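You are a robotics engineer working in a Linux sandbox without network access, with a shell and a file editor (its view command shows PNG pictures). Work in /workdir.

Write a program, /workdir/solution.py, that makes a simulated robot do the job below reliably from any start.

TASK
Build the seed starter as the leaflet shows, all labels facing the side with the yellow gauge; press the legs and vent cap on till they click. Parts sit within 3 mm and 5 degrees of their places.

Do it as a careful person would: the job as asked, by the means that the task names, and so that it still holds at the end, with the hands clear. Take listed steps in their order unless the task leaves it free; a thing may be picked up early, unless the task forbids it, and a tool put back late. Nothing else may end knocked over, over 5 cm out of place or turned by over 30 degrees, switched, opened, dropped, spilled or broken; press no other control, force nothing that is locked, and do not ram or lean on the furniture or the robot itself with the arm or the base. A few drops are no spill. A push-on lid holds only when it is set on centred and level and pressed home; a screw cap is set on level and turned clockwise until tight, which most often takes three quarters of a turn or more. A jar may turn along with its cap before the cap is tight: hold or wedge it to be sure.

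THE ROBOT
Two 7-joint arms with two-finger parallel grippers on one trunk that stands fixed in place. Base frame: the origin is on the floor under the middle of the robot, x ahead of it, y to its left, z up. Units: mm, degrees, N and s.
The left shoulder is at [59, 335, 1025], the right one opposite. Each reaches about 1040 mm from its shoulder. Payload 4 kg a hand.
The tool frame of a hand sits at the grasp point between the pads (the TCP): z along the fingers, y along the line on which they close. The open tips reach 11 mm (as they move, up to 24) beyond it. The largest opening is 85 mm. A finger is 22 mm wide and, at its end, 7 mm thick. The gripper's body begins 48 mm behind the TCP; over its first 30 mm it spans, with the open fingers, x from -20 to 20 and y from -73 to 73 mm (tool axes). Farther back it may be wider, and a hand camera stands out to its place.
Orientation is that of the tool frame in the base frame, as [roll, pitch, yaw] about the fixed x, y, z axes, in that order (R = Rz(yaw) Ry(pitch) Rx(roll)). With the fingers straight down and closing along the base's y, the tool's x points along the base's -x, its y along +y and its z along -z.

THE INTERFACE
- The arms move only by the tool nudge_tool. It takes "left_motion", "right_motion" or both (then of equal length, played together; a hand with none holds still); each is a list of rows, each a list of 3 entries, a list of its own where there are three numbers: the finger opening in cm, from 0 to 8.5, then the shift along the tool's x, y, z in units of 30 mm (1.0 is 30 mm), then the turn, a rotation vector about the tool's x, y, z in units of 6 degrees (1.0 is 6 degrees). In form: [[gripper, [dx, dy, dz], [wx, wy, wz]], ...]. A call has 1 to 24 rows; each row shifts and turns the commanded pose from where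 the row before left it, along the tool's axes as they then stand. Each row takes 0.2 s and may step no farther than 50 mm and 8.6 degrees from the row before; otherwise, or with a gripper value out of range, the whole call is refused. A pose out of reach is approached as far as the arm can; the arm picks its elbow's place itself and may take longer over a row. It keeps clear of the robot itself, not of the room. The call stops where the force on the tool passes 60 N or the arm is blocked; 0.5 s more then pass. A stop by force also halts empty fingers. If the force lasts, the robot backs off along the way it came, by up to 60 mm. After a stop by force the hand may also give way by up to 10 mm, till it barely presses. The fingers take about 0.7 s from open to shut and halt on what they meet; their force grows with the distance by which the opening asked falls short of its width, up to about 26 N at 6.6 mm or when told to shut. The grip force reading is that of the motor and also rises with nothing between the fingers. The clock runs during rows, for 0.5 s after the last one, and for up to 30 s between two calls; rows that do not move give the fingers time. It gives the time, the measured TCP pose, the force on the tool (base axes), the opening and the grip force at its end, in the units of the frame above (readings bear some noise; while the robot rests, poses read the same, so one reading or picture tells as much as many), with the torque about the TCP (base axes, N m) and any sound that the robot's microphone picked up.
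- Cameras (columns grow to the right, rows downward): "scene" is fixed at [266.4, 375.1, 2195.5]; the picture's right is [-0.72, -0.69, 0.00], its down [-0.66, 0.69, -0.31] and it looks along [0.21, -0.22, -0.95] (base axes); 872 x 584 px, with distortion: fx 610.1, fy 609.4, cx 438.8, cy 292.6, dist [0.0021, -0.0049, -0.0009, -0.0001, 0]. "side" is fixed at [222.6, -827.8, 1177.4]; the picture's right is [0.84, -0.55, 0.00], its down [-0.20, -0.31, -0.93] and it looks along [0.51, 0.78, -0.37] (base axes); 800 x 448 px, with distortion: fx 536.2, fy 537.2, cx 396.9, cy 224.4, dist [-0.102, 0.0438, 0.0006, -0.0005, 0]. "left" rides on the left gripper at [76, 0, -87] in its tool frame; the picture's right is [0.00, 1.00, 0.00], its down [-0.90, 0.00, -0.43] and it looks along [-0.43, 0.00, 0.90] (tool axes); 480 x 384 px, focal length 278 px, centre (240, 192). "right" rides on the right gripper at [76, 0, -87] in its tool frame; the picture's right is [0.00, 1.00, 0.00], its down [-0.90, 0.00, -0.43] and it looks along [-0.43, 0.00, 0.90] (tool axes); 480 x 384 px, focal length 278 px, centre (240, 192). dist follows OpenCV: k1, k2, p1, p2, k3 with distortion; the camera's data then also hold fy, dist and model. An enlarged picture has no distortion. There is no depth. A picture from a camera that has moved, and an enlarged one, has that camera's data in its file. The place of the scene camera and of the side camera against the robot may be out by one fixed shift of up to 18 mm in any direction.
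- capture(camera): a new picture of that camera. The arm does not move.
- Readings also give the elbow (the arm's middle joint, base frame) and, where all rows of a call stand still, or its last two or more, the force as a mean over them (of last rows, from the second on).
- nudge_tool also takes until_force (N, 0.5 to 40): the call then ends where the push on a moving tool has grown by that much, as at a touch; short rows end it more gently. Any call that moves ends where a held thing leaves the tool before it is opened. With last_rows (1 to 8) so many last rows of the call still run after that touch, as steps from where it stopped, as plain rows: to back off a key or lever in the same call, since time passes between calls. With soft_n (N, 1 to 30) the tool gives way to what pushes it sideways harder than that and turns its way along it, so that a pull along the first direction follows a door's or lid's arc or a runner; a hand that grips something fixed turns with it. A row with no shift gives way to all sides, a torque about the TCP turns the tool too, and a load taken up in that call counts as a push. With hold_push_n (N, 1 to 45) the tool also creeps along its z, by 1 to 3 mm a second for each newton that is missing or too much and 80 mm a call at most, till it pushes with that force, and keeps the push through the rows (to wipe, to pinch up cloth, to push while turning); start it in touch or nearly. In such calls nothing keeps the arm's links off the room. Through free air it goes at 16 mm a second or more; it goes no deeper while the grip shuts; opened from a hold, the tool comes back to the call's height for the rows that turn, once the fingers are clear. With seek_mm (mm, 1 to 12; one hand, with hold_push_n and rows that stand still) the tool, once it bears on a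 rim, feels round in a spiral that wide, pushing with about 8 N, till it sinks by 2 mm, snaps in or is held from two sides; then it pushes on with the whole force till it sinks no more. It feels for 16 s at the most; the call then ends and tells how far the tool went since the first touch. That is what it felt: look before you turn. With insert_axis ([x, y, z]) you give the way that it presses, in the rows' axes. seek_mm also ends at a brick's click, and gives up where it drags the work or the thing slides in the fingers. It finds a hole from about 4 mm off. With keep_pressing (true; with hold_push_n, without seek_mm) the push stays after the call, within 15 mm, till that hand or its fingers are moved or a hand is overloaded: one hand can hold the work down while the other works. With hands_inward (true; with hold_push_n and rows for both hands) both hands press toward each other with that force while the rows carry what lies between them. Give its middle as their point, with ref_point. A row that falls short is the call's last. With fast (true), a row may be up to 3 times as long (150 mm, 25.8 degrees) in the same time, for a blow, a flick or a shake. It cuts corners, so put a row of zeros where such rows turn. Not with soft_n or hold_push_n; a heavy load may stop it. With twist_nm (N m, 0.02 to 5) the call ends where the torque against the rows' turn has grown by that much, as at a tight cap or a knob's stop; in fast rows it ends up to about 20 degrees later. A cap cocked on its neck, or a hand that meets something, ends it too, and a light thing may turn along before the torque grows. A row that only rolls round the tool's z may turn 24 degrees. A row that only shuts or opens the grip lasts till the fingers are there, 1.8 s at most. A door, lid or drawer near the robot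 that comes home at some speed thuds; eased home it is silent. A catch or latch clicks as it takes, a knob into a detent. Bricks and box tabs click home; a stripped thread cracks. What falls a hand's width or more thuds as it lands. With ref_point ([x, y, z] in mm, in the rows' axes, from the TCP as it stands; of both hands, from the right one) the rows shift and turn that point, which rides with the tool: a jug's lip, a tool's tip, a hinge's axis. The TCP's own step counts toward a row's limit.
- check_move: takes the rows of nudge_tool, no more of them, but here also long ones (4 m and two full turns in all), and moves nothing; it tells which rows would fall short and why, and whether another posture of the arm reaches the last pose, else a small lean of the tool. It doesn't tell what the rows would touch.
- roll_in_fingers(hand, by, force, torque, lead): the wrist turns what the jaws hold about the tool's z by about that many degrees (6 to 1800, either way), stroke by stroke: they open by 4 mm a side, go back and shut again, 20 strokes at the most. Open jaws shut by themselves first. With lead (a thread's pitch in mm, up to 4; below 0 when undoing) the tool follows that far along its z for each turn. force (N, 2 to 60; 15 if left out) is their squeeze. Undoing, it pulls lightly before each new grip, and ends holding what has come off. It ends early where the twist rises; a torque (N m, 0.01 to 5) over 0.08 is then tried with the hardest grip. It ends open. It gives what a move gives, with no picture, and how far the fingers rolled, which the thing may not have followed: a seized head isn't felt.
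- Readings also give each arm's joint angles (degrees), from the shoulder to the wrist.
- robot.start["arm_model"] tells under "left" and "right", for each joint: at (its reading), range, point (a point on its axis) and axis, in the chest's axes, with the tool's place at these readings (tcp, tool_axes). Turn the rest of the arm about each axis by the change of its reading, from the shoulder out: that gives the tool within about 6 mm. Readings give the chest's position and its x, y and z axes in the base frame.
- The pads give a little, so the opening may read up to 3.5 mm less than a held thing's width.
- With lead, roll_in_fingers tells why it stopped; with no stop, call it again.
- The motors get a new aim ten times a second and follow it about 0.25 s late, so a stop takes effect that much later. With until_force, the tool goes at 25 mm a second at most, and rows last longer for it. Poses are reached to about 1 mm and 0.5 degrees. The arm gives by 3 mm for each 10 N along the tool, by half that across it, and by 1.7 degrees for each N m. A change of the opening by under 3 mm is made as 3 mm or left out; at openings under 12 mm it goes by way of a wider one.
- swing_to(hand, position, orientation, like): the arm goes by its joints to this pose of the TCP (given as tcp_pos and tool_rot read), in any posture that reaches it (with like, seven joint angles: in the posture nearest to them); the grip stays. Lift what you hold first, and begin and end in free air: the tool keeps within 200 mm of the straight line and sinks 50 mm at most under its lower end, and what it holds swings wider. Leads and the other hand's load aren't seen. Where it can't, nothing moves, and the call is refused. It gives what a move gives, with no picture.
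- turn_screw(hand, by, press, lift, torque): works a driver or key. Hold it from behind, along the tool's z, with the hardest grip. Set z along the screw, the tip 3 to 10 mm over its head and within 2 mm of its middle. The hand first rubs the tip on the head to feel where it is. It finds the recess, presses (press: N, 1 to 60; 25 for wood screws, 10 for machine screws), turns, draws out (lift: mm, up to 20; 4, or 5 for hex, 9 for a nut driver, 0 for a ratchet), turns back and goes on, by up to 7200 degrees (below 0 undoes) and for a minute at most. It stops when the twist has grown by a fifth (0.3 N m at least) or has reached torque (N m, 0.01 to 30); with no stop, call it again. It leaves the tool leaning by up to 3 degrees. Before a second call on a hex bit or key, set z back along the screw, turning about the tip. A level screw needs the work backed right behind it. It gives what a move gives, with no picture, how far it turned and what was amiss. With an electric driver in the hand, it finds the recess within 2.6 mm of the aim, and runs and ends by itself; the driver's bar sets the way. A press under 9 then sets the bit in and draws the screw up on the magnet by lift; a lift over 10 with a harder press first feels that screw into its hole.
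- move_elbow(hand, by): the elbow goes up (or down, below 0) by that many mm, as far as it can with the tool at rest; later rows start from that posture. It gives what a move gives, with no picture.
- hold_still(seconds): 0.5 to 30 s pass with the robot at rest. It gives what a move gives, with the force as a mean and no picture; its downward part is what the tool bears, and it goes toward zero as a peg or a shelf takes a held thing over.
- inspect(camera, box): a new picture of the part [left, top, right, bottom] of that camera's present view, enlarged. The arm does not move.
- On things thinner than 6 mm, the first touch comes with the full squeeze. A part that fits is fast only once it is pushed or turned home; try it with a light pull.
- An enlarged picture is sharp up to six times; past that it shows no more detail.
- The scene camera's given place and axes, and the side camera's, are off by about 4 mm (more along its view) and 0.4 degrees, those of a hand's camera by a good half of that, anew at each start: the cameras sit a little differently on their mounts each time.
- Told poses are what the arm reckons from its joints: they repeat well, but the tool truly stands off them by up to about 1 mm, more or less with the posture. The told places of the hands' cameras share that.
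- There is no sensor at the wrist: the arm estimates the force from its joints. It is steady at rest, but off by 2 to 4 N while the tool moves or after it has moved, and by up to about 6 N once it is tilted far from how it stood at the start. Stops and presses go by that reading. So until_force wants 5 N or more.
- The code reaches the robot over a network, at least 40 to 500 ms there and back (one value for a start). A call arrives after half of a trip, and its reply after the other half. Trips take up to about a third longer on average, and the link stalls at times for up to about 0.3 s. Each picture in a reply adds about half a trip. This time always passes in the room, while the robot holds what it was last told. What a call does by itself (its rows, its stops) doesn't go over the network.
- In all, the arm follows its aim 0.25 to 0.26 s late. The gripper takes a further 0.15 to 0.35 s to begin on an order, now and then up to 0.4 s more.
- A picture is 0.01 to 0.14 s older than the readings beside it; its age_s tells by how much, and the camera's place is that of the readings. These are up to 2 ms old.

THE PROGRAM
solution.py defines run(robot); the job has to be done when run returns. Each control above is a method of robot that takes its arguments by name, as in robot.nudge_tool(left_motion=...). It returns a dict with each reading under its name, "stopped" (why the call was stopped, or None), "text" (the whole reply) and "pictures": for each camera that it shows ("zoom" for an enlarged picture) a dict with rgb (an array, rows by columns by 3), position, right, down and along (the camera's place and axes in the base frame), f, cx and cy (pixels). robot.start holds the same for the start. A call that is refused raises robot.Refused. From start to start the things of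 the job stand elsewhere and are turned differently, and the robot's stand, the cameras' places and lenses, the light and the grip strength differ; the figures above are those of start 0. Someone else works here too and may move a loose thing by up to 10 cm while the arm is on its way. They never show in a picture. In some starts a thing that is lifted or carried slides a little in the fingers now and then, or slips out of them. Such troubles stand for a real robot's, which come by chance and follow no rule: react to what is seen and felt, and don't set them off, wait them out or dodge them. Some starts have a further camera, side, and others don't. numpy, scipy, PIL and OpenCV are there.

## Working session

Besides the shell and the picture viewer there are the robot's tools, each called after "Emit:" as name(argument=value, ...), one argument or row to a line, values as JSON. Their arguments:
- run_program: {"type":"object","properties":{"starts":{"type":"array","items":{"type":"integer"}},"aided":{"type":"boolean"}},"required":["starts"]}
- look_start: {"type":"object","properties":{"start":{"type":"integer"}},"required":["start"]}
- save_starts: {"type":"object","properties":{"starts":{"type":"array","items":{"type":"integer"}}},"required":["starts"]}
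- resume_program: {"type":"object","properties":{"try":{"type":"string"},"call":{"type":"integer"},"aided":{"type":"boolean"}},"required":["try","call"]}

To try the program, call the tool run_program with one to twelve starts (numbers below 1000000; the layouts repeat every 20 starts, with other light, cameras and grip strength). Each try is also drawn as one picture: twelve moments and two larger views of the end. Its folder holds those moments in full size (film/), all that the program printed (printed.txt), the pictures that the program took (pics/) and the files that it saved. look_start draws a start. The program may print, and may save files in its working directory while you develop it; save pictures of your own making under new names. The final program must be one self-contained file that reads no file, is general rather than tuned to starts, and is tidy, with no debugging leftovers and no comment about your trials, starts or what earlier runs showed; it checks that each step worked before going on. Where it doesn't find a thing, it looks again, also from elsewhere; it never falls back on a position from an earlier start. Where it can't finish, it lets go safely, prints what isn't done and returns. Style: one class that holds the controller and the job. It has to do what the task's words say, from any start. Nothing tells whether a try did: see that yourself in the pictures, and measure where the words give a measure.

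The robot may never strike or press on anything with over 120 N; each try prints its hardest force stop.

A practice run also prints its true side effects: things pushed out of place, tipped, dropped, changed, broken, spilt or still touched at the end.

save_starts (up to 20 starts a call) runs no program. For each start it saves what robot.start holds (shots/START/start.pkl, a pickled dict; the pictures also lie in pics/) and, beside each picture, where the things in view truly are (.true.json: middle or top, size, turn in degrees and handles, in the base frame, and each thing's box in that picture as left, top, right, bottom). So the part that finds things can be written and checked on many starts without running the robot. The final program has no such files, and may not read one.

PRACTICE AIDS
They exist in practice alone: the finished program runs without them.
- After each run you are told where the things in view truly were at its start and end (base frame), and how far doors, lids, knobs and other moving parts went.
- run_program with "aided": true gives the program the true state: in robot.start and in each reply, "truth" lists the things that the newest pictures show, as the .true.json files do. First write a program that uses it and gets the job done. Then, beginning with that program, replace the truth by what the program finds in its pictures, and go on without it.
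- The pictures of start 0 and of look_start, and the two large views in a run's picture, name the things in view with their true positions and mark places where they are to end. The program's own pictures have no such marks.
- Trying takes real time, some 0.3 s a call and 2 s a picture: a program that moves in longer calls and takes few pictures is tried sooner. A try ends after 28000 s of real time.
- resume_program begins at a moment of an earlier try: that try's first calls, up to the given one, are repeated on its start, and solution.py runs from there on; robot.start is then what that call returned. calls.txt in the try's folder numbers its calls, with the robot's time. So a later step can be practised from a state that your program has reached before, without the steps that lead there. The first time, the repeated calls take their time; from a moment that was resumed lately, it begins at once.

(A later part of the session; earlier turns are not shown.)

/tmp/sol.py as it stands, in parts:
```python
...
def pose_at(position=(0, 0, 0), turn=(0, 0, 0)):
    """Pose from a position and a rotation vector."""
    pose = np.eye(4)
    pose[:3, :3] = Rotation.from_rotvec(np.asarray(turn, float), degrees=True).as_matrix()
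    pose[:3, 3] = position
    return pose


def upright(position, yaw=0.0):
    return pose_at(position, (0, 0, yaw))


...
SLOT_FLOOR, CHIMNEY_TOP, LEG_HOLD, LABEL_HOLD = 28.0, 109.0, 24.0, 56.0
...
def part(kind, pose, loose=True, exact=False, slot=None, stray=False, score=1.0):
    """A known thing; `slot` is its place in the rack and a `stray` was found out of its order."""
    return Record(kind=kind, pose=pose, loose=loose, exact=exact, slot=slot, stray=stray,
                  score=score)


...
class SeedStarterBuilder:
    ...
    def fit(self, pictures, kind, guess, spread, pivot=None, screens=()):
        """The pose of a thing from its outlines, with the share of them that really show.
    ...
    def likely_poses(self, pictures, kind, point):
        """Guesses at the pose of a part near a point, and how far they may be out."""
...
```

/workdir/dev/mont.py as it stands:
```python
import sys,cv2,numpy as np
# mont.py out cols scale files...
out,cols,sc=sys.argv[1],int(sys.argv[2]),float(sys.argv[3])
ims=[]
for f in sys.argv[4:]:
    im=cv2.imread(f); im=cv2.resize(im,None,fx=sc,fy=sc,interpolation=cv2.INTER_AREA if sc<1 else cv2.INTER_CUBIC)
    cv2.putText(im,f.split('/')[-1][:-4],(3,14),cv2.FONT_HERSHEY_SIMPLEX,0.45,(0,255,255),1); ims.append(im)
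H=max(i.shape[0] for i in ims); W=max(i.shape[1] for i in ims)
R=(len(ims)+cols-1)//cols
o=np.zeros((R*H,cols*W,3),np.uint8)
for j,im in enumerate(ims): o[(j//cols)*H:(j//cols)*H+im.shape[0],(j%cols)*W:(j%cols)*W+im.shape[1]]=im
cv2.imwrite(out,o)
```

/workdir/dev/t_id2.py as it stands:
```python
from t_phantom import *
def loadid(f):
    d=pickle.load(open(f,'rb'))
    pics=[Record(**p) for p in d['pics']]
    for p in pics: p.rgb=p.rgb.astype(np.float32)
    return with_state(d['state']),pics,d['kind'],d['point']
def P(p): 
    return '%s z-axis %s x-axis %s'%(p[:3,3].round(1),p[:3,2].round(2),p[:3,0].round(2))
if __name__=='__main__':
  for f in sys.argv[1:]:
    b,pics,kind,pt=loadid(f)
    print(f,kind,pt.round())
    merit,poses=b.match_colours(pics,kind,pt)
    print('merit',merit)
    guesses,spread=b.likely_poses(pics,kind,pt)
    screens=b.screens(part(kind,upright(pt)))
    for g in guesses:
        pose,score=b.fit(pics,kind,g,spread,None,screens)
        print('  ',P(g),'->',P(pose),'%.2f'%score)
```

```bash
cd /workdir && cat src/40_vision.py
```

```text
    # ------------------------------------------------------------------------------- pictures

    def unpack(self, shot, camera):
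        """A picture with its camera's pose as corrected by the calibration."""
        told = np.eye(4)
        told[:3] = np.c_[shot["right"], shot["down"], shot["along"], shot["position"]]
        picture = Record(rgb=cv2.GaussianBlur(np.asarray(shot["rgb"], np.float32), (0, 0), 0.6),
                         focal=np.array([shot["f"], shot.get("fy", shot["f"])]),
                         centre=np.array([shot["cx"], shot["cy"]]) - 0.5,
                         camera=camera, told=told, screens=[])
        if camera in HANDS:
            # The readings and the pictures tell a hand's place with a steady offset between them.
            offset = (told @ inverse(CAMERA_MOUNT) - self.tool(camera))[:3, 3]
            self.offset[camera] = 0.7 * self.offset.get(camera, offset) + 0.3 * offset
            told[:3, 3] -= self.offset[camera]
            picture.pose = told @ self.camera_error[camera]
            picture.screens = hand_screens(told @ inverse(CAMERA_MOUNT), self.opening(camera))
        else:
            picture.pose = self.camera_error[camera] @ told
        return picture

    def capture(self, camera):
        return self.unpack(self.robot.capture(camera=camera)["pictures"][camera], camera)

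    def enlarge(self, camera, low, high):
        reply = self.robot.inspect(camera=camera, box=[int(round(v)) for v in (*low, *high)])
        return self.unpack(reply["pictures"]["zoom"], camera)

    def close_up(self, hand, points, margin=6.0):
        """The hand camera's picture, enlarged to the part that shows the points."""
        view = self.view_from(hand, self.tool(hand), self.opening(hand))
        pixels, depth = self.project(view, points)
        size = np.array(view.rgb.shape[1::-1])
        pad = margin * view.focal[0] / np.median(depth)
        low, high = np.clip([pixels.min(0) - pad, pixels.max(0) + pad], 0, size)
        half = size / 2 * np.clip(((high - low) / size).max(), 1 / 6, 1)
        if half[0] > 0.45 * size[0]:
            return self.capture(hand)
        middle = np.clip((low + high) / 2, half, size - half)
        return self.enlarge(hand, middle - half, middle + half)

    def view_from(self, hand, tool, opening):
        """The geometry of the picture that a hand would take at a pose."""
        view = Record(**vars(self.lens[hand]))
        view.pose = tool @ CAMERA_MOUNT @ self.camera_error[hand]
        view.screens = hand_screens(tool, opening)
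        return view

    @staticmethod
    def project(picture, points):
        seen = (points - picture.pose[:3, 3]) @ picture.pose[:3, :3]
        depth = np.maximum(seen[..., 2], 1.0)
        return seen[..., :2] / depth[..., None] * picture.focal + picture.centre, depth

    @staticmethod
    def sample(picture, pixels):
        pixels = pixels.astype(np.float32)
        return cv2.remap(picture.rgb, pixels[..., 0], pixels[..., 1], cv2.INTER_LINEAR,
                         borderMode=cv2.BORDER_REPLICATE)

    def in_sight(self, picture, points, screens=()):
        """Which points lie in the picture and behind none of the screens' boxes."""
        pixels, _ = self.project(picture, points)
        seen = ((pixels > 3) & (pixels < np.array(picture.rgb.shape[1::-1]) - 4)).all(-1)
        for pose, boxes in list(screens) + picture.screens:
            local = inverse(pose)
            eye = carried(local, picture.pose[:3, 3])
            seen &= crossing(boxes + np.repeat((-0.8, 0.8), 3), eye,
                             carried(local, points) - eye) > 1
        return seen

    # -------------------------------------------------------------- fitting models to edges

    def outline(self, picture, kind, pose, screens=()):
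        """Visible points of a thing's outlines (own frame), their normals and their pieces."""
        edges = SHAPES[kind].edges
        pixels = [self.project(picture, carried(pose, piece.points))[0] for piece in edges]
        corners = [cv2.convexHull(each.astype(np.float32), returnPoints=False)[:, 0]
                   for each in pixels]
        eye = carried(inverse(pose), picture.pose[:3, 3])
        sides = []
        for each, index in zip(pixels, corners):
            run = each[np.roll(index, -1)] - each[index]
            length = np.linalg.norm(run, axis=1) + 1e-9
            sides.append((each[index], np.c_[run[:, 1], -run[:, 0]] / length[:, None], length))
        points, normals, pieces = [np.zeros((0, 3))], [np.zeros((0, 2))], [np.zeros(0, int)]
        for number, (piece, index) in enumerate(zip(edges, corners)):
            aloft = eye - piece.points[-1]
            if piece.facing and aloft[2] < 0.5 * np.linalg.norm(aloft):
                continue
            _, normal, length = sides[number]
            way = np.r_[0, np.cumsum(length)]
            stops = np.arange(1.0, way[-1], np.clip(way[-1] / 160, 2, 12))
            side = np.searchsorted(way, stops) - 1
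            share = ((stops - way[side]) / length[side])[:, None]
            point = ((1 - share) * piece.points[index][side]
                     + share * piece.points[np.roll(index, -1)][side])
            pixel = self.project(picture, carried(pose, point))[0]
            keep = np.ones(len(point), bool)
            for other in (*piece.within, *piece.beyond):
                start, outward, _ = sides[other]
                inside = (((pixel[:, None] - start) * outward).sum(-1) < 0).all(1)
                keep &= inside == (other in piece.within)
            points.append(point[keep])
            normals.append(normal[side][keep])
            pieces.append(np.full(keep.sum(), number))
        points, normals, pieces = np.vstack(points), np.vstack(normals), np.concatenate(pieces)
        seen = self.in_sight(picture, carried(pose, points), screens)
        return points[seen], normals[seen], pieces[seen]

    def profiles(self, picture, kind, pose, pivot, screens, reach):
        """Colours and edge strengths across the outline, and how it moves with the pose."""
        points, normals, pieces = self.outline(picture, kind, pose, screens)
        if len(points) < 4:
            return None
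        world = carried(pose, points)
        pixels, depth = self.project(picture, world)
        scale = picture.focal[0] / np.median(depth)
        half = int(np.ceil(reach * scale)) + 7
        across = np.arange(-half, half + 1.0)
        line = pixels[:, None] + normals[:, None] * across[:, None]
        along = np.c_[-normals[:, 1], normals[:, 0]][:, None]
        colours = np.mean([self.sample(picture, line + along * k) for k in (-2, -1, 0, 1, 2)], 0)
        logs = np.log(colours + 8)
        drop = np.zeros_like(logs)
        drop[:, 2:-2] = (logs[:, :-4] + logs[:, 1:-3] - logs[:, 3:-1] - logs[:, 4:]) / 2
        strength = np.zeros(drop.shape[:2])
        for number in np.unique(pieces):
            tints = SHAPES[kind].edges[number].tints
            strength[pieces == number] = (drop[pieces == number] @ tints).max(-1)
        local = carried(inverse(pivot), world)
        slopes = np.stack([
            ((self.project(picture, carried(pivot @ pose_at(step[:3], step[3:]), local))[0]
              - pixels) * normals).sum(1) for step in np.eye(6) * 0.01], 1) / 0.01
        return Record(colours=colours, strength=np.maximum(strength, 0), slopes=slopes,
                      half=half, scale=scale)

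    @staticmethod
    def edge_places(cut, window):
        """Offsets of the edges next to the outline, where inner and outer colour mix evenly."""
        across = np.arange(-cut.half, cut.half + 1)
        rows = np.arange(len(cut.strength))
        nearness = np.exp(-0.5 * (across / window) ** 2) * (abs(across) <= cut.half - 4)
        peak = (np.sqrt(cut.strength) * nearness).argmax(1)
        peak = np.clip(peak, 4, 2 * cut.half - 4)
        patch = cut.colours[rows[:, None], peak[:, None] + np.arange(-3, 4)]
        change = patch[:, 0] - patch[:, -1]
        steps = np.maximum((-np.diff(patch, axis=1) * change[:, None]).sum(-1), 0) ** 2 + 1e-6
        offsets = across[peak] + steps @ np.arange(-2.5, 3) / steps.sum(1)
        return offsets, np.clip(cut.strength[rows, peak], 0, 1)

    def fit(self, pictures, kind, guess, spread, pivot=None, screens=()):
        """The pose of a thing from its outlines, with the share of them that really show.

        `spread` tells how far the guess may be out: three shifts and three turns about the
        axes of `pivot`, which are by default the base's, through the thing's middle.
        """
        spread = np.array(spread, float)
        if pivot is None:
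            pivot = upright(carried(guess, (0, 0, SHAPES[kind].height / 2)))
        hold = inverse(pivot) @ guess
        size = np.linalg.norm(carried(hold, SHAPES[kind].points), axis=1).max()
        reach = 2 * np.hypot(spread[:3].max(), size * np.radians(spread[3:].max()))
        draws = np.random.default_rng(0).normal(size=(1500, 6))
        change, score = np.zeros(6), 0.0
        for stage, share in enumerate((1, 0.5, 0.2, 0.1, 0.05, 0, 0, 0)):
            here = pivot @ pose_at(change[:3], change[3:])
            cuts = [self.profiles(picture, kind, here @ hold, here, screens,
                                  max(reach * share, 1.5)) for picture in pictures]
            cuts = [cut for cut in cuts if cut]
            if not cuts:
                return guess, 0.0
            if stage < 3:
                trials = np.vstack([np.zeros(6), draws * spread * share])
                merit = sum(self.support(cut, trials, reach * share / 12) for cut in cuts)
                merit = merit / len(cuts) - 0.008 * (((change + trials) / spread) ** 2).sum(1)
                change = change + trials[merit.argmax()]
                continue
            found = [self.edge_places(cut, max(reach * share, 0.5) * cut.scale + 1.5)
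                     for cut in cuts]
            offsets, weights = (np.concatenate(each) for each in zip(*found))
            slopes = np.vstack([cut.slopes for cut in cuts])
            noise = np.concatenate([np.full(len(cut.slopes), 0.4 + 0.08 * cut.scale)
                                    for cut in cuts])
            step = np.zeros(6)
            for slack in (4, 2, 1, 1):
                miss = (offsets - slopes @ step) / noise
                trust = 0.25 * weights ** 2 / (1 + (miss / slack) ** 2) / noise ** 2
                step = np.linalg.solve(slopes.T * trust @ slopes + np.diag(spread ** -2.0),
                                       slopes.T * trust @ offsets - change / spread ** 2)
            change = change + step
            score = ((weights > 0.3) & (abs(miss) < 2.5)).sum() / max(len(miss), 25)
        return pivot @ pose_at(change[:3], change[3:]) @ hold, float(score)

    @staticmethod
    def support(cut, trials, blur):
        """Mean edge strength under the outline for each trial change of the pose."""
        width = 2 * int(blur * cut.scale) + 1
        strength = cv2.dilate(np.tanh(cut.strength).astype(np.float32), np.ones((1, width)))
        strength = cv2.blur(strength, (width, 1))
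        index = np.clip(np.rint(cut.slopes @ trials.T).astype(int) + cut.half, 0, 2 * cut.half)
        return np.take_along_axis(strength, index, 1).mean(0)

    # --------------------------------------------------------------------- finding loose things

    def top_view(self, pictures, area, height):
        """The pictures laid out on a level plane, at 2 mm a cell; NaN where none shows it."""
        grid = np.stack(np.meshgrid(np.arange(area[0], area[2], 2.0),
                                    np.arange(area[1], area[3], 2.0), [height]), -1)[:, :, 0]
        colours = np.full(grid.shape, np.nan, np.float32)
        for picture in pictures:
            pixels, depth = self.project(picture, grid)
            seen = ((pixels > 1) & (pixels < np.array(picture.rgb.shape[1::-1]) - 2)).all(-1)
            blur = picture.focal[0] / np.median(depth) * 0.8
            smooth = Record(rgb=cv2.GaussianBlur(picture.rgb, (0, 0), blur))
            colours[seen] = self.sample(smooth, pixels)[seen]
        return np.log(colours + 8)

    @staticmethod
    def table_colour(logs):
        """The commonest light colour of a top view."""
        logs = logs[np.isfinite(logs[..., 0])]
        light = logs.mean(1)
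        return np.median(logs[light > np.percentile(light, 70) - 0.25], axis=0)

    def spot(self, pictures, area, kinds):
        """Likely poses of things of these kinds in an area of the table, best first."""
        views = {height: self.top_view(pictures, area, self.table + height)
                 for height in {0}.union(*(SIGHTS[kind].heights for kind in kinds))}
        if np.isfinite(views[0]).sum() < 3000:
            return {kind: [] for kind in kinds}
        table = self.table_colour(views[0])
        spots = {}
        for kind in kinds:
            mask = np.ones(views[0].shape[:2], np.float32)
            for height in SIGHTS[kind].heights:
                red, green, blue = np.moveaxis(views[height] - table, -1, 0)
                mask *= SIGHTS[kind].colour(red - green, blue - (red + green) / 2,
                                            (red + green + blue) / 3)
            spots[kind] = [(area[0] + 2 * column, area[1] + 2 * row, yaw)
                           for row, column, yaw in self.matches(mask, kind)]
        return spots

    @staticmethod
    def matches(mask, kind):
        """Cells and yaws at which a thing's plan fills the mask and its surroundings do not."""
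        look = SIGHTS[kind]
        radius = max(np.linalg.norm(plan, axis=1).max() for plan in look.plan)
        half = int(radius / 2) + 6
        yaws = np.arange(0, look.period, 6 if radius > 60 else 15)
        best, best_yaw = np.full(mask.shape, -1, np.float32), np.zeros(mask.shape)
        for yaw in yaws:
            stencil = np.zeros((2 * half + 1, 2 * half + 1), np.float32)
            for plans, value in ((look.plan, 1), (look.holes, 0)):
                for plan in plans:
                    corners = (carried(upright((0, 0, 0), yaw), plan)[:, :2] / 2 + half) * 16
                    cv2.fillConvexPoly(stencil, corners.astype(np.int32), value, shift=4)
            around = (cv2.dilate(stencil, np.ones((9, 9))) - cv2.dilate(stencil, np.ones((3, 3))))
            match = cv2.filter2D(mask, -1, stencil / stencil.sum() - 0.8 * around / around.sum(),
                                 borderType=cv2.BORDER_CONSTANT)
            best_yaw[match > best] = yaw
            best = np.maximum(best, match)
        found = []
        while best.max() > look.least and len(found) < COUNTS[kind] + 3:
            row, column = np.unravel_index(best.argmax(), best.shape)
            found.append((row, column, best_yaw[row, column]))
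            cv2.circle(best, (int(column), int(row)), int(radius * 0.35), -1, -1)
        return found
```

View /tmp/m1.png

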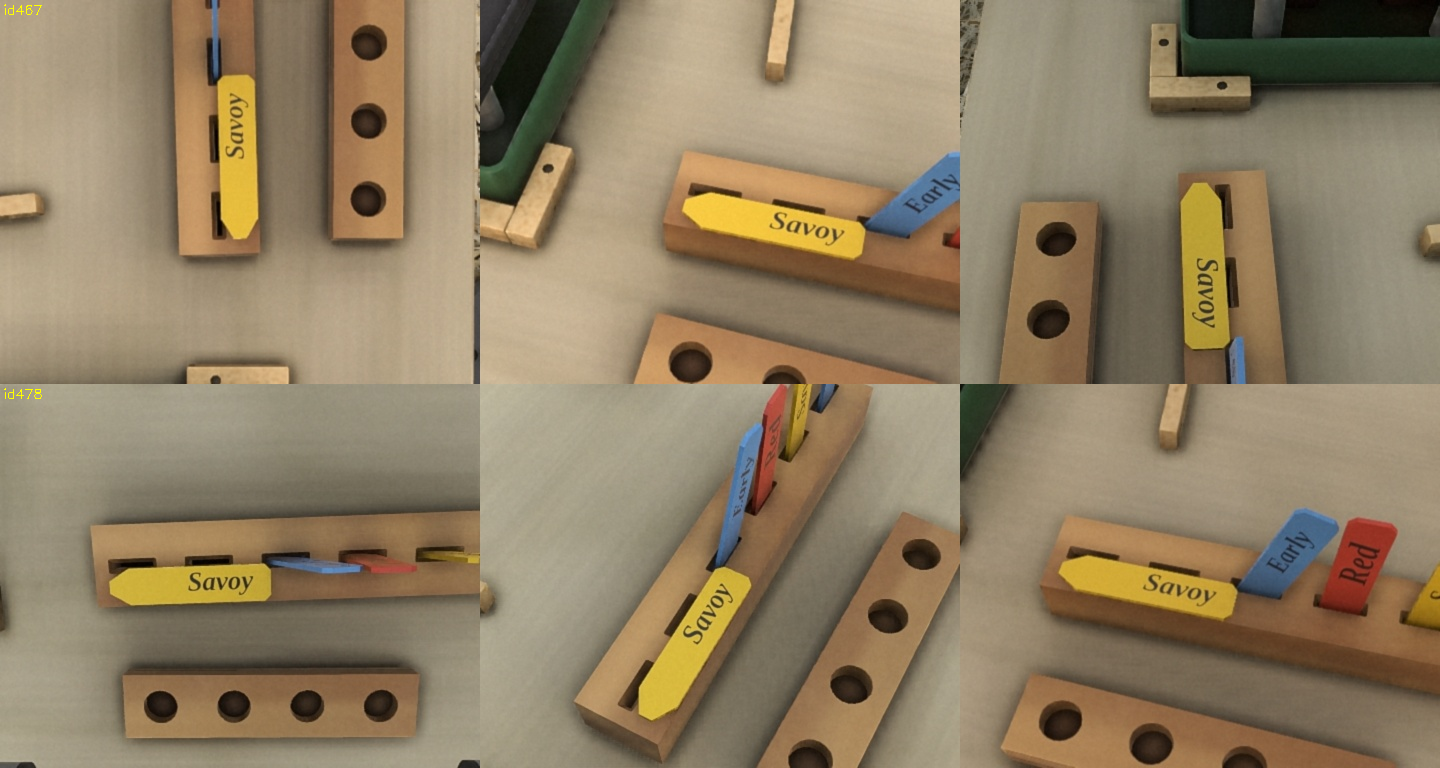

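```bash
cd /workdir && cat src/50_plan.py
```

```text
    # ------------------------------------------------------------------------ choosing grasps

    def strain(self, hand, tools):
        """How hard poses are for an arm with its elbow up; infinite where it cannot."""
        wrist = self.wrist(hand, tools)
        span = np.linalg.norm(wrist, axis=-1)
        droop = np.arccos(np.clip((span ** 2 + FOREARM ** 2 - UPPER_ARM ** 2)
                                  / (2 * span * FOREARM), -1, 1))
        pitch = (np.arcsin(wrist[..., 2] / span) - droop)[..., None]
        outward = unit(wrist * (1, 1, 0))
        forearm, across = np.cos(pitch) * outward + np.sin(pitch) * UP, np.cross(UP, outward)
        hinge = unit(np.cross(forearm, tools[..., :3, 2]))
        roll, bend, twist = (angle_between(*pair) for pair in (
            (hinge, across), (forearm, tools[..., :3, 2]), (hinge, -tools[..., :3, 1])))
        excess = [(span - 680) / 30, (380 - span) / 50, (roll - 55) / 15, (bend - 95) / 10,
                  (28 - bend) / 10, (twist - 90) / 40]
        able = ((span < LONGEST_SPAN - 2) & (span > 290) & (roll < 90) & (bend < 112)
                & (twist < 155))
        return np.where(able, (np.maximum(excess, 0) ** 2).sum(0), np.inf)

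    def effort(self, hand, tools, lift):
        """The strain of poses together with that of the way straight up from them."""
        above = tools.copy()
        above[..., 2, 3] += lift
        strain = np.maximum(self.strain(hand, tools), self.strain(hand, above))
        _, slant, rise = np.moveaxis(tools[..., 2, :3], -1, 0)
        return np.where((rise < -0.5) & (abs(slant) < 0.72), strain + (slant / 0.3) ** 2, np.inf)

    @staticmethod
    def gap(points, things):
        """The distance of each point from the nearest of the things."""
        points = np.asarray(points, float)
        nearest = np.full(len(points), np.inf)
        for thing in things:
            local = carried(inverse(thing.pose), points)[:, None]
            boxes = SHAPES[thing.kind].boxes
            outside = np.maximum(np.maximum(boxes[:, :3] - local, local - boxes[:, 3:]), 0)
            nearest = np.minimum(nearest, np.sqrt((outside ** 2).sum(-1).min(-1)))
        return nearest

    def crowding(self, tool, opening, thing):
        """How close the hand comes to all else but a thing; infinite where it would touch."""
        fingers, body = (carried(tool, points) for points in hand_points(round(opening)))
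        near = [other for other in self.standing()
                if other is not getattr(thing, "original", thing)
                and np.linalg.norm(other.pose[:2, 3] - tool[:2, 3]) < 330]
        top = max(carried(other.pose, SHAPES[other.kind].points)[:, 2].max()
                  for other in near + [self.tray]) + 25
        finger_gap = self.gap(fingers[fingers[:, 2] < top], near).min(initial=np.inf)
        body_gap = min(self.gap(body[body[:, 2] < top], near).min(initial=np.inf),
                       body[:, 2].min() - self.table, self.leaflet_gap(tool, body))
        if finger_gap < 0.8 or body_gap < 6 or fingers[:, 2].min() < self.table - 1.5:
            return np.inf
        return (max(5 - finger_gap, 0) / 2) ** 2 + (max(20 - body_gap, 0) / 8) ** 2

    def leaflet_gap(self, tool, points):
        """The leaflet leans back from behind the tray and from behind all that lies there."""
        tray = self.tray.pose[:3, 3]
        foot = max(tray[0] + 135, tool[0, 3] + 45)
        points = points[abs(points[:, 1] - tray[1]) < 260]
        return (0.77 * (foot - points[:, 0]) + 0.64 * (points[:, 2] - self.table)).min(
            initial=np.inf)

    def grasps(self, thing):
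        """Ways to hold a thing as it stands now, as tool poses in its own frame."""
        around = range(0, 360, 15)
        if thing.kind == "leg":
            return [grasp((0, 0, LEG_HOLD), heading, lean, 16) for lean in LEANS
                    for heading in around]
        if thing.kind == "deck":
            depth = np.clip(self.table + 2.5 - thing.pose[2, 3], -7, 0)
            return [grasp((x, 0, depth), heading, lean, width, cost) for lean in LEANS
                    for x, width, cost, headings in ((0, 24, 0, (90, 270)), (29, 72, 1, (0, 180)),
                                                     (-29, 72, 1, (0, 180)))
                    for heading in headings]
        if thing.kind == "pot":
            return [grasp((0, 0, 48), heading, lean, 50) for lean in LEANS
                    for heading in (0, 90, 180, 270)]
        if thing.kind == "dome":
            return [grasp((0, 0, 88), heading, lean, 30) for lean in LEANS for heading in around]
        if thing.kind == "cap":
            return [grasp((0, 0, 2), heading, lean, 38) for lean in LEANS for heading in around]
        return [grasp((0, 0, LABEL_HOLD), heading, lean, width, cost) for lean in LEANS
                for width, cost, headings in ((2.2, 0, (90, 270)), (18, 1.5, (0, 180)))
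                for heading in headings]

    @staticmethod
    def sides(thing):
        """The sides of a thing from which it can be pinched and on which it can lie."""
        top = azimuth(thing.pose[2, :3])
        return {"leg": [top], "cap": top + np.arange(0, 360, 30), "deck": [], "dome": []}.get(
            thing.kind, range(0, 360, 90))

    def pinches(self, thing):
        """Ways to hold a thing that has toppled, as tool poses in its own frame."""
        found = []
        for side in self.sides(thing):
            # Where on the axis, how far past it the tips reach, the width and the cost.
            if thing.kind == "leg":
                holds = [(z, 7, 16, abs(z - 12) / 15) for z in (-2, 3, 7, 20, 33, 42)]
                found += [grasp((0, y, -7), heading + skew, lean, 50,
                                1 + abs(y) / 6 + abs(skew) / 4, side_frame(25, side))
                          for y, skew in product((-6, 0, 6), (-15, -8, 0, 8, 15))
                          if y * skew <= 0 for heading in (90, 270) for lean in LEANS]
            elif thing.kind == "cap":
                holds = [(8, 6, 38, 0), (-2, 14, 38, 0), (18, 14, 38, 0)]
            elif thing.kind == "pot":
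                holds = [(38, 14, 48, 0), (44, 0, 48, 1)]
            elif side % 180:
                holds = [(z, 4, 2.2, 1) for z in (15, 40, 65)]
            else:
                holds = [(z, -1.1, 18, abs(z - 30) / 40) for z in (18, 30, 43, 56, 68)]
            # Upright fingers ride over the edges of a flat thing, leaning ones catch them.
            found += [grasp((0, 0, -depth), heading, lean, width, cost, side_frame(z, side),
                            depth < 0) for z, depth, width, cost in holds
                      for heading in (0, 180) for lean in (*LEANS, 55) if lean or depth >= 0]
        return found

    def giving_grasps(self, thing):
        """Pinches near the foot of a slender thing, which leave its top to the other hand."""
        found = []
        for each in self.pinches(thing):
            (camera, _, ahead), height = each.tool[2, :3], each.pivot[2, 3]
            if (0 < height < (10 if thing.kind == "leg" else 35) and 15 < each.width < 20
                    and (-0.05 if camera > 0 else -0.27) < ahead < 0.52):
                each.cost += camera > 0
                found.append(each)
        return found

    def plan(self, thing, grasps, seats, hands=HANDS, fetch=True, dues=0.0):
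        """The easiest clear way to take a thing and to set it on one of the seats, or None.

        `dues` are what it will cost to go on from each of the seats.
        """
        options = []
        tools = np.reshape([each.tool for each in grasps], (-1, 4, 4))
        for hand in hands:
            costs = np.array([each.cost for each in grasps])[:, None] + dues
            if fetch:
                costs = costs + self.effort(hand, thing.pose @ tools, 60)[:, None]
            if seats:
                costs = costs + self.effort(hand, np.array(seats)[None] @ tools[:, None],
                                            ENTRY[thing.kind] + 15)
            options += [(costs[index], hand, *index) for index in zip(*np.where(costs < 30))]
        best, least, plays, patience = None, np.inf, {}, 800
        for cost, hand, number, place in sorted(options):
            if cost >= least or not patience:
                break
            hold = grasps[number]
            if fetch and number not in plays:
                plays[number] = self.best_play(thing, hold)
            crowd, play = plays.get(number, (0, 16))
            cost, drop = cost + crowd, 0.0
            if seats and cost < least:
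                crowd, drop = min(
                    (self.crowding(raised(seats[place] @ hold.tool, drop), hold.width + 5, thing)
                     + drop / 5, drop) for drop in ((0, 10) if thing.kind == "pot" else (0,)))
                cost, patience = cost + crowd, patience - 1
            if cost < least:
                least = cost
                best = Record(cost=cost, hand=hand, grasp=hold, play=play, drop=drop,
                              seat=seats[place] if seats else None, taker=None, aside=False)
        return best

    def best_play(self, thing, hold):
        """The crowding of a grasp with the widest opening that suits the place.

        Grasps like those that have just failed count as more crowded.
        """
        tool = thing.pose @ hold.tool
        failures = sum(np.linalg.norm((tool - tried)[:3, 3]) < 15
                       and abs(tool[:3, 1] @ tried[:3, 1]) > 0.9 for tried in self.tried)
        best = (np.inf, 0)
        for play in (16, 10, 5):
            opening = np.clip(hold.width + play, 12, 85)
            best = min(best, (self.crowding(tool, opening, thing) + (16 - play) / 8, play))
            if best[0] < 0.7:
                break
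        return best[0] + 8 * failures, best[1]

    @staticmethod
    def like_seats(thing, seat):
        """All poses that are as good as a seat; a label from the rack keeps its front."""
        count = 1 if thing.slot else SHAPES[thing.kind].turns or 24
        return [seat @ upright((0, 0, 0), 360 * k / count) for k in range(count)]

    def plan_hand_over(self, thing, seats):
        """One hand lifts a lying thing, the other takes it over upright and seats it."""
        height, width = (LEG_HOLD, 16) if thing.kind == "leg" else (LABEL_HOLD, 18)
        taking = [grasp((0, 0, height), 0, lean, width) for lean in (0, 10, 20, 30, 38)]
        giving, plans = self.giving_grasps(thing), []
        for giver in HANDS:
            plan = self.plan(thing, giving, None, [giver])
            taker = plan and self.plan(thing, taking, seats, [other_hand(giver)], fetch=False)
            if taker:
                plan.taker, plan.cost = taker, plan.cost + 2 * taker.cost
                plans.append(plan)
        return min(plans, key=lambda plan: plan.cost, default=None)

    def rests(self, thing):
        """Poses in which a thing can be left where there is room; legs stay inside the tray."""
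        model = SHAPES[thing.kind]
        others = [other for other in self.standing() if other is not thing] + self.shunned
        spots = [carried(self.tray.pose, (-15, y, TRAY_FLOOR)) for y in (0, -50, 50)]
        if thing.kind != "leg":
            spots = []
            for side in (-1, 1):
                grid = carried(self.tray.pose, [(x, side * y, 0) for x in range(-120, 90, 20)
                                                for y in range(200, 410, 20)])
                room = np.minimum.reduce([self.gap(grid + 8 * UP, others),
                                          grid[:, 0] - self.tray.pose[0, 3] + 230])
                room = np.minimum(room, np.ptp(model.points) / 2 + 70)
                spots.append(grid[np.argmax(room - abs(grid[:, 0] - 540) / 8 - np.linalg.norm(
                    grid - thing.pose[:3, 3], axis=1) / 25)])
        attitudes = [] if thing.kind in LABEL_ORDER else [np.eye(4)]
        if thing.kind in SLENDER or tilt_of(thing.pose) > 45:
            attitudes += [lying((0, 0, 0), 0, model.height, side) for side in self.sides(thing)]
        places = []
        for spot, attitude, yaw in product(spots, attitudes, range(0, 360, 30)):
            place = upright(spot - UP * carried(attitude, model.points)[:, 2].min(), yaw) @ attitude
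            outline = carried(place, model.skin)
            outline = outline[outline[:, 2] > spot[2] + 12 * (thing.kind == "leg") - 1]
            if (outline[:, 0].min() > self.tray.pose[0, 3] - 195
                    and self.gap(outline, others).min() > 10):
                places.append(place)
        return places

    def plan_aside(self, thing, seats):
        """A way to move a thing to a clear place from where it can be taken better."""
        places, dues = self.rests(thing), []
        for place in places:
            ghost = Record(kind=thing.kind, pose=place, original=thing)
            on_edge = thing.kind in LABEL_ORDER and abs(place[2, 1]) > 0.5
            if on_edge or (tilt_of(place) > 45 and thing.kind not in SLENDER):
                # It is still to be raised or to fall flat, best with its top towards the robot.
                dues.append(12 + 2 * place[0, 2])
            else:
                onward = self.plan_direct(ghost, seats)
                dues.append(2 + onward.cost if onward else np.inf)
        grasps = self.pinches(thing) if tilt_of(thing.pose) > 35 else []
        grasps += self.grasps(thing) if tilt_of(thing.pose) < 55 else []
        plan = self.plan(thing, grasps, places, dues=np.array(dues)) if places else None
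        if plan:
            plan.aside = True
        return plan

    def plan_direct(self, thing, seats):
        if tilt_of(thing.pose) < 45:
            return self.plan(thing, self.grasps(thing), seats)
        return self.plan_hand_over(thing, seats) if thing.kind in SLENDER else None

    def route(self, things, seat):
        """The best first move to bring one of the things to a seat, with that thing."""
        plans = []
        for planner in (self.plan_direct, self.plan_aside):
            plans += [(plan, thing) for thing in things
                      for plan in [planner(thing, self.like_seats(thing, seat))] if plan]
            if any(plan.cost < 6 for plan, _ in plans):
                break
        return min(plans, default=(None, None), key=lambda each: each[0].cost
                   + np.linalg.norm((each[1].pose - seat)[:2, 3]) / 60)
```

```bash
cd /workdir && grep -n "def gap" -A16 src/*.py; grep -n "IDENT\|DROPPED" runs/039_start9/log.txt runs/039_start12/log.txt runs/039_start5/log.txt| cut -c1-170
```

```text
src/50_plan.py:30:    def gap(points, things):
src/50_plan.py-31-        """The distance of each point from the nearest of the things."""
src/50_plan.py-32-        points = np.asarray(points, float)
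src/50_plan.py-33-        nearest = np.full(len(points), np.inf)
src/50_plan.py-34-        for thing in things:
src/50_plan.py-35-            local = carried(inverse(thing.pose), points)[:, None]
src/50_plan.py-36-            boxes = SHAPES[thing.kind].boxes
src/50_plan.py-37-            outside = np.maximum(np.maximum(boxes[:, :3] - local, local - boxes[:, 3:]), 0)
src/50_plan.py-38-            nearest = np.minimum(nearest, np.sqrt((outside ** 2).sum(-1).min(-1)))
src/50_plan.py-39-        return nearest
src/50_plan.py-40-
src/50_plan.py-41-    def crowding(self, tool, opening, thing):
src/50_plan.py-42-        """How close the hand comes to all else but a thing; infinite where it would touch."""
src/50_plan.py-43-        fingers, body = (carried(tool, points) for points in hand_points(round(opening)))
src/50_plan.py-44-        near = [other for other in self.standing()
src/50_plan.py-45-                if other is not getattr(thing, "original", thing)
src/50_plan.py-46-                and np.linalg.norm(other.pose[:2, 3] - tool[:2, 3]) < 330]
runs/039_start9/log.txt:336:    DROPPED pot 0.99 [481.3 24.2 821.2 | yaw 1.2 tilt 0.1] @337
runs/039_start9/log.txt:348:    IDENT pot @351 ('[480.3 38.1 785.5 | yaw -90.0 tilt 53.5]', 0.89)
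runs/039_start9/log.txt:515:    DROPPED yellow label 0.46 [534.2 -213.8 779.7 | yaw -3.5 tilt 0.4] @494
runs/039_start9/log.txt:526:    IDENT yellow label @510 None
runs/039_start9/log.txt:566:    IDENT yellow label @528 None
runs/039_start9/log.txt:571:    IDENT yellow label @535 None
runs/039_start9/log.txt:576:    IDENT yellow label @542 None
runs/039_start9/log.txt:599:    IDENT yellow label @571 None
runs/039_start9/log.txt:606:    IDENT yellow label @581 None
runs/039_start9/log.txt:617:    IDENT yellow label @591 ('[534.4 -214.7 739.8 | yaw -5.1 tilt 0.9]', 1.0)
runs/039_start9/log.txt:663:    DROPPED dome 0.85 [510.7 74.8 867.2 | yaw 175.3 tilt 0.2] @639
runs/039_start9/log.txt:674:    IDENT dome @653 None
runs/039_start9/log.txt:736:    IDENT dome @692 ('[501.2 106.9 791.9 | yaw -174.9 tilt 12.7]', 0.76)
runs/039_start9/log.txt:856:    DROPPED cap 0.76 [559.6 105.1 890.8 | yaw -82.1 tilt 0.2] @760
runs/039_start9/log.txt:868:    IDENT cap @774 ('[559.8 104.5 872.6 | yaw -146.7 tilt 0.9]', 0.79)
runs/039_start12/log.txt:189:    DROPPED deck 0.51 [776.7 -3.1 824.2 | yaw 1.4 tilt 0.4] @218
runs/039_start12/log.txt:200:    IDENT deck @234 None
runs/039_start12/log.txt:233:    IDENT deck @249 ('[787.5 -42.8 764.8 | yaw -2.4 tilt 12.5]', np.float64(0.76))
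runs/039_start12/log.txt:239:    IDENT deck @256 ('[789.6 16.4 779.0 | yaw -2.4 tilt 12.2]', 0.6)
runs/039_start12/log.txt:584:    DROPPED dome 0.64 [660.9 246.0 867.3 | yaw -0.4 tilt 0.4] @543
runs/039_start12/log.txt:596:    IDENT dome @557 ('[640.4 245.9 779.1 | yaw -4.9 tilt 18.0]', 0.78)
runs/039_start12/log.txt:643:    DROPPED cap 0.63 [643.1 131.3 915.6 | yaw 32.3 tilt 0.4] @589
runs/039_start12/log.txt:654:    IDENT cap @603 None
runs/039_start12/log.txt:660:    IDENT cap @617 None
runs/039_start12/log.txt:666:    IDENT cap @627 None
runs/039_start12/log.txt:672:    IDENT cap @640 None
runs/039_start12/log.txt:770:    IDENT cap @721 ('[583.6 342.6 740.2 | yaw 121.1 tilt 3.4]', 0.91)
runs/039_start5/log.txt:191:    DROPPED deck 0.45 [532.2 -244.8 844.3 | yaw 168.6 tilt 1.6] @214
runs/039_start5/log.txt:203:    IDENT deck @233 ('[565.0 -272.1 767.8 | yaw -174.4 tilt 1.6]', 0.92)
runs/039_start5/log.txt:269:    IDENT pot @302 ('[490.9 137.2 765.7 | yaw 134.1 tilt 86.4]', 0.87)
runs/039_start5/log.txt:549:    DROPPED dome 0.76 [557.1 42.5 866.8 | yaw -142.6 tilt 0.1] @563
runs/039_start5/log.txt:560:    IDENT dome @576 None
runs/039_start5/log.txt:619:    IDENT dome @616 None
runs/039_start5/log.txt:678:    IDENT dome @660 None
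runs/039_start5/log.txt:737:    IDENT dome @706 None
runs/039_start5/log.txt:796:    IDENT dome @751 None
runs/039_start5/log.txt:847:    IDENT dome @785 None
runs/039_start5/log.txt:906:    IDENT dome @828 None
runs/039_start5/log.txt:965:    IDENT dome @871 None
runs/039_start5/log.txt:1024:    IDENT dome @915 None
runs/039_start5/log.txt:1083:    IDENT dome @960 None
runs/039_start5/log.txt:1142:    IDENT dome @1003 None
```

```bash
cd /workdir/dev && python t_id2.py ../runs/039_start9/id510.pkl ../runs/039_start9/id528.pkl ../runs/039_start12/id234.pkl 2>&1 | cut -c1-200; python mont.py /tmp/m1.png 1 0.8 ../runs/039_start9/id510.jpg ../runs/039_start12/id234.jpg ../runs/039_start9/id653.jpg ../runs/039_start5/id576.jpg
```

```text
../runs/039_start9/id510.pkl yellow label [ 529. -209.  740.]
merit 0.0
../runs/039_start9/id528.pkl yellow label [533. 645. 740.]
merit 0.014313640082842749
../runs/039_start12/id234.pkl deck [791.  16. 744.]
merit 0.23420715198418643
   [786.5 -42.7 760.5] z-axis [ 0.02 -0.16  0.99] x-axis [ 1.   -0.03 -0.02] -> [787.6 -42.3 764.5] z-axis [-0.   -0.21  0.98] x-axis [ 1.   -0.04 -0.01] 0.84
   [786.7 -44.8 773.3] z-axis [-0.02  0.16 -0.99] x-axis [ 1.   -0.03 -0.02] -> [787.4 -44.4 775. ] z-axis [ 0.    0.2  -0.98] x-axis [ 1.   -0.05 -0.01] 0.78
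   [ 788.2 -114.   770.7] z-axis [-0.09  0.12  0.99] x-axis [-1.   -0.03 -0.09] -> [ 784.8 -108.5  776.8] z-axis [0.01 0.15 0.99] x-axis [-1.    0.04  0.01] 0.29
   [ 787.  -112.5  783.5] z-axis [ 0.09 -0.12 -0.99] x-axis [-1.   -0.03 -0.09] -> [ 784.9 -106.9  786.5] z-axis [-0.01 -0.15 -0.99] x-axis [-1.    0.04  0.01] 0.29
   [800.  -37.9 820.7] z-axis [-0.99  0.1   0.09] x-axis [-0.09 -0.01 -1.  ] -> [801.6 -39.7 822.9] z-axis [-0.99  0.09 -0.05] x-axis [ 0.04 -0.07 -1.  ] 0.17
   [787.1 -36.6 821.9] z-axis [ 0.99 -0.1  -0.09] x-axis [-0.09 -0.01 -1.  ] -> [786.7 -38.3 819.5] z-axis [ 0.99 -0.11 -0.07] x-axis [-0.08 -0.07 -0.99] 0.09
```

View /tmp/m1.png

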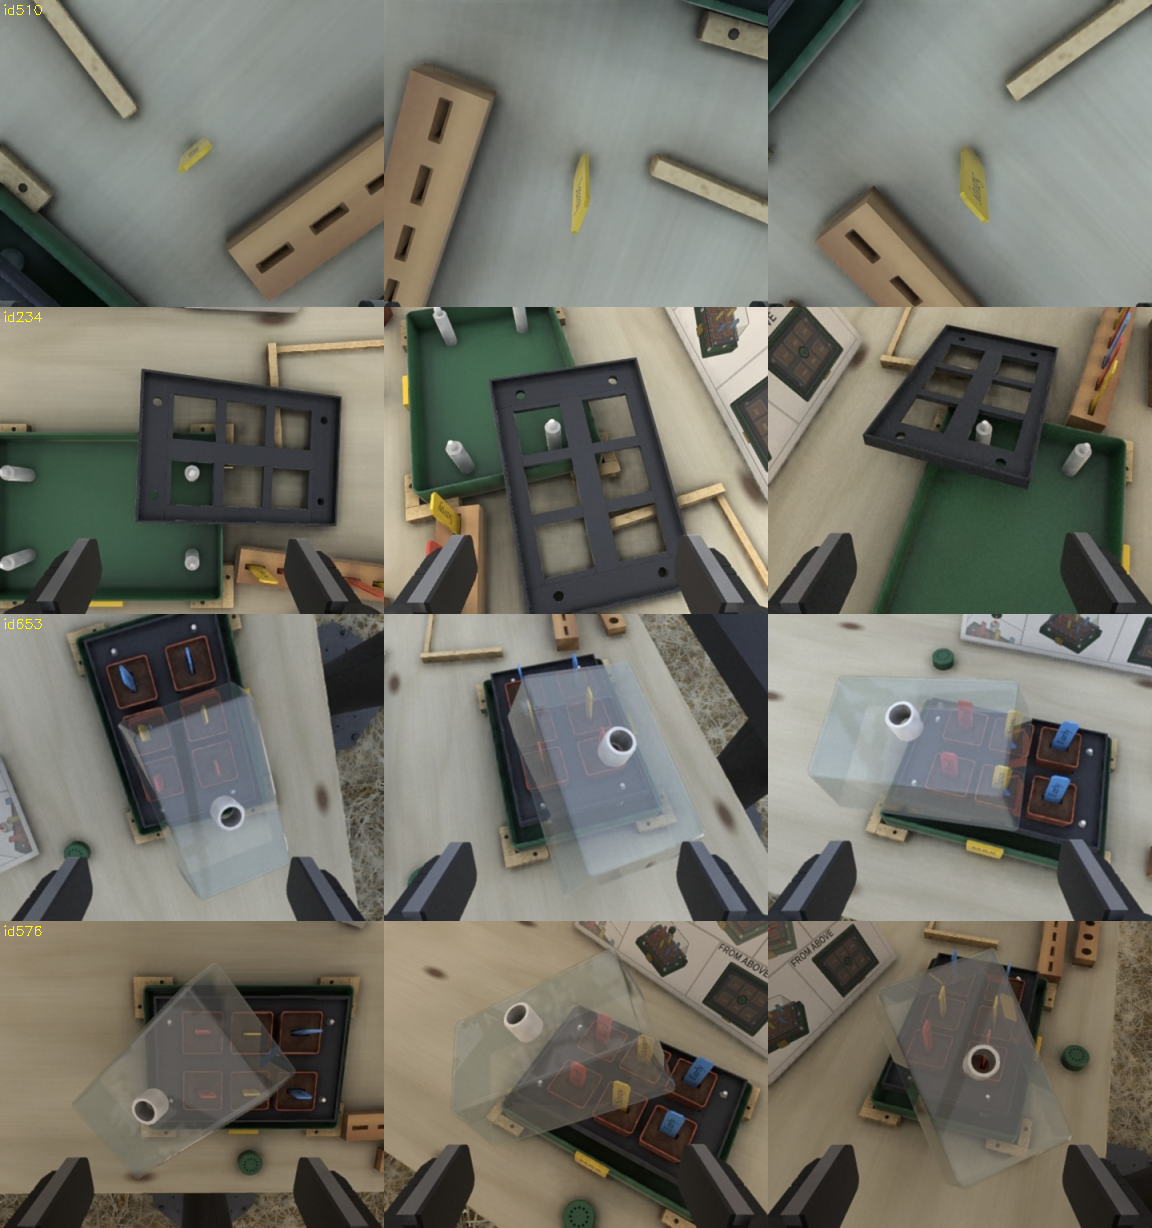

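```bash
cd /workdir && python - <<'EOF'
import glob,re,collections,numpy as np
sc=[]
for f in glob.glob('runs/0[1-3]*/log.txt'):
    L=open(f).read().split('\n'); 
    for i,l in enumerate(L):
        if l.startswith('> read_rack'):
            for m in L[i+2:i+8]:
                g=re.match(r'\s+f\d+ \w+ label ([\d.]+)',m)
                if g: sc.append((float(g.group(1)),f))
sc.sort(); print(len(sc)); print(sc[:25])
EOF
nproc; ls runs/*/id*.pkl | wc -l; grep -h "IDENT" runs/0[23]*/log.txt | awk '{print $2, ($0 ~ /None/ ? "none":"ok")}' | sort | uniq -c; grep -H "IDENT dome" runs/0[23]*/log.txt | cut -c1-140
```

```text
287
[(0.02, 'runs/015_start3/log.txt'), (0.03, 'runs/015_start2/log.txt'), (0.04, 'runs/015_start2/log.txt'), (0.05, 'runs/012_start6/log.txt'), (0.06, 'runs/011_start6/log.txt'), (0.09, 'runs/011_start0/log.txt'), (0.11, 'runs/015_start1/log.txt'), (0.12, 'runs/015_start1/log.txt'), (0.13, 'runs/011_start0/log.txt'), (0.14, 'runs/015_start0/log.txt'), (0.17, 'runs/011_start6/log.txt'), (0.17, 'runs/011_start6/log.txt'), (0.21, 'runs/012_start6/log.txt'), (0.25, 'runs/015_start1/log.txt'), (0.26, 'runs/011_start6/log.txt'), (0.28, 'runs/011_start0/log.txt'), (0.29, 'runs/012_start6/log.txt'), (0.29, 'runs/012_start6/log.txt'), (0.29, 'runs/015_start3/log.txt'), (0.3, 'runs/011_start0/log.txt'), (0.3, 'runs/015_start0/log.txt'), (0.31, 'runs/015_start0/log.txt'), (0.35, 'runs/015_start3/log.txt'), (0.46, 'runs/015_start0/log.txt'), (0.51, 'runs/015_start3/log.txt')]
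2
299
      1 blue ok
    149 cap none
      6 cap ok
      1 deck none
     11 deck ok
     12 dome none
      5 dome ok
     13 leg ok
     23 pot ok
      1 red none
     28 red ok
     21 yellow none
      7 yellow ok
runs/039_start0/log.txt:    IDENT dome @629 ('[703.3 67.0 811.6 | yaw 4.4 tilt 19.2]', 0.72)
runs/039_start1/log.txt:    IDENT dome @537 ('[610.9 8.7 801.6 | yaw 175.9 tilt 2.5]', 0.81)
runs/039_start12/log.txt:    IDENT dome @557 ('[640.4 245.9 779.1 | yaw -4.9 tilt 18.0]', 0.78)
runs/039_start18/log.txt:    IDENT dome @693 ('[598.3 288.7 771.3 | yaw 2.8 tilt 15.3]', 0.69)
runs/039_start5/log.txt:    IDENT dome @576 None
runs/039_start5/log.txt:    IDENT dome @616 None
runs/039_start5/log.txt:    IDENT dome @660 None
runs/039_start5/log.txt:    IDENT dome @706 None
runs/039_start5/log.txt:    IDENT dome @751 None
runs/039_start5/log.txt:    IDENT dome @785 None
runs/039_start5/log.txt:    IDENT dome @828 None
runs/039_start5/log.txt:    IDENT dome @871 None
runs/039_start5/log.txt:    IDENT dome @915 None
runs/039_start5/log.txt:    IDENT dome @960 None
runs/039_start5/log.txt:    IDENT dome @1003 None
runs/039_start9/log.txt:    IDENT dome @653 None
runs/039_start9/log.txt:    IDENT dome @692 ('[501.2 106.9 791.9 | yaw -174.9 tilt 12.7]', 0.76)
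```

```bash
cd /workdir && python - <<'EOF'
import glob,re,collections,numpy as np
sc=[]
for f in glob.glob('runs/0[2-3]*/log.txt')+glob.glob('runs/01[6-9]*/log.txt'):
    L=open(f).read().split('\n'); 
    for i,l in enumerate(L):
        if l.startswith('> read_rack'):
            for m in L[i+2:i+8]:
                g=re.match(r'\s+f\d+ \w+ label ([\d.]+)',m)
                if g: sc.append((float(g.group(1)),f[5:-8]))
sc.sort(); print(len(sc)); print(sc[:16])
EOF
cd dev && cat > t_dome2.py <<'EOF'
from t_id2 import *
for f in ['039_start5/id576','039_start9/id653','039_start0/id629','039_start18/id693']:
    b,pics,kind,pt=loadid('../runs/%s.pkl'%f)
    guesses,spread=b.likely_poses(pics,kind,pt)
    screens=b.screens(part(kind,upright(pt)))
    t0=time.time()
    res=sorted((b.fit(pics,kind,g,spread,None,screens) for g in guesses),key=lambda r:-r[1])
    print(f,'t %.1f'%(time.time()-t0),[(G['tilt_of'](p).round(),round(s,2)) for p,s in res[:5]],P(res[0][0]))
    rng=np.random.default_rng(1)
    best=res[0]
    for k in range(3):
        top=best[0]@pose_at((0,0,CHIMNEY_TOP))
        res=[b.fit(pics,kind,top@pose_at(turn=rng.normal(size=3)*10)@pose_at((0,0,-CHIMNEY_TOP)),spread,None,screens) for _ in range(12)]
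        best=max(res+[best],key=lambda r:r[1])
        print('   round',k,round(best[1],2),P(best[0]),G['tilt_of'](best[0]).round())
EOF
python t_dome2.py
```

```text
246
[(0.88, '020_start12'), (0.88, '020_start16'), (0.88, '029_start45'), (0.88, '039_start12'), (0.89, '039_start12'), (0.89, '039_start15'), (0.9, '016_start28'), (0.9, '016_start38'), (0.9, '020_start28'), (0.9, '020_start7'), (0.9, '029_start45'), (0.9, '029_start47'), (0.9, '029_start57'), (0.9, '029_start58'), (0.9, '039_start13'), (0.91, '020_start10')]
039_start5/id576 t 5.0 [(np.float64(13.0), 0.31), (np.float64(5.0), 0.29), (np.float64(4.0), 0.26), (np.float64(4.0), 0.25), (np.float64(3.0), 0.24)] [546.2  53.6 791.5] z-axis [-0.09  0.2   0.98] x-axis [-0.78 -0.62  0.06]
   round 0 0.77 [547.9  53.8 796.9] z-axis [-0.21  0.33  0.92] x-axis [-0.78 -0.62  0.04] 23.0
   round 1 0.77 [547.9  53.7 796.9] z-axis [-0.21  0.34  0.92] x-axis [-0.78 -0.62  0.05] 23.0
   round 2 0.77 [547.9  53.7 796.9] z-axis [-0.21  0.34  0.92] x-axis [-0.78 -0.62  0.05] 23.0
039_start9/id653 t 4.8 [(np.float64(6.0), 0.34), (np.float64(13.0), 0.32), (np.float64(5.0), 0.31), (np.float64(11.0), 0.3), (np.float64(6.0), 0.3)] [537.4  34.  740.6] z-axis [0.02 0.11 0.99] x-axis [-1.    0.03  0.02]
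   round 0 0.34 [537.2  32.9 739.6] z-axis [0.03 0.13 0.99] x-axis [-1.    0.03  0.02] 8.0
   round 1 0.34 [537.2  32.9 739.6] z-axis [0.03 0.13 0.99] x-axis [-1.    0.03  0.02] 8.0
   round 2 0.34 [537.2  32.9 739.6] z-axis [0.03 0.13 0.99] x-axis [-1.    0.03  0.02] 8.0
039_start0/id629 t 5.2 [(np.float64(19.0), 0.72), (np.float64(19.0), 0.65), (np.float64(15.0), 0.41), (np.float64(13.0), 0.38), (np.float64(4.0), 0.34)] [703.3  67.  811.6] z-axis [-0.15  0.29  0.94] x-axis [0.99 0.08 0.13]
   round 0 0.76 [702.8  65.9 812.7] z-axis [-0.14  0.31  0.94] x-axis [0.99 0.08 0.12] 20.0
   round 1 0.76 [702.8  65.9 812.7] z-axis [-0.14  0.31  0.94] x-axis [0.99 0.08 0.12] 20.0
   round 2 0.76 [702.8  65.9 812.7] z-axis [-0.14  0.31  0.94] x-axis [0.99 0.08 0.12] 20.0
039_start18/id693 t 5.0 [(np.float64(15.0), 0.69), (np.float64(12.0), 0.5), (np.float64(10.0), 0.4), (np.float64(9.0), 0.38), (np.float64(9.0), 0.38)] [598.2 288.7 771.3] z-axis [-0.01  0.26  0.96] x-axis [1.   0.05 0.  ]
   round 0 0.7 [598.3 288.7 771.3] z-axis [-0.01  0.26  0.96] x-axis [1.   0.05 0.  ] 15.0
   round 1 0.7 [598.3 288.7 771.3] z-axis [-0.01  0.26  0.96] x-axis [1.   0.05 0.  ] 15.0
   round 2 0.7 [598.3 288.7 771.3] z-axis [-0.01  0.26  0.96] x-axis [1.   0.05 0.  ] 15.0
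```

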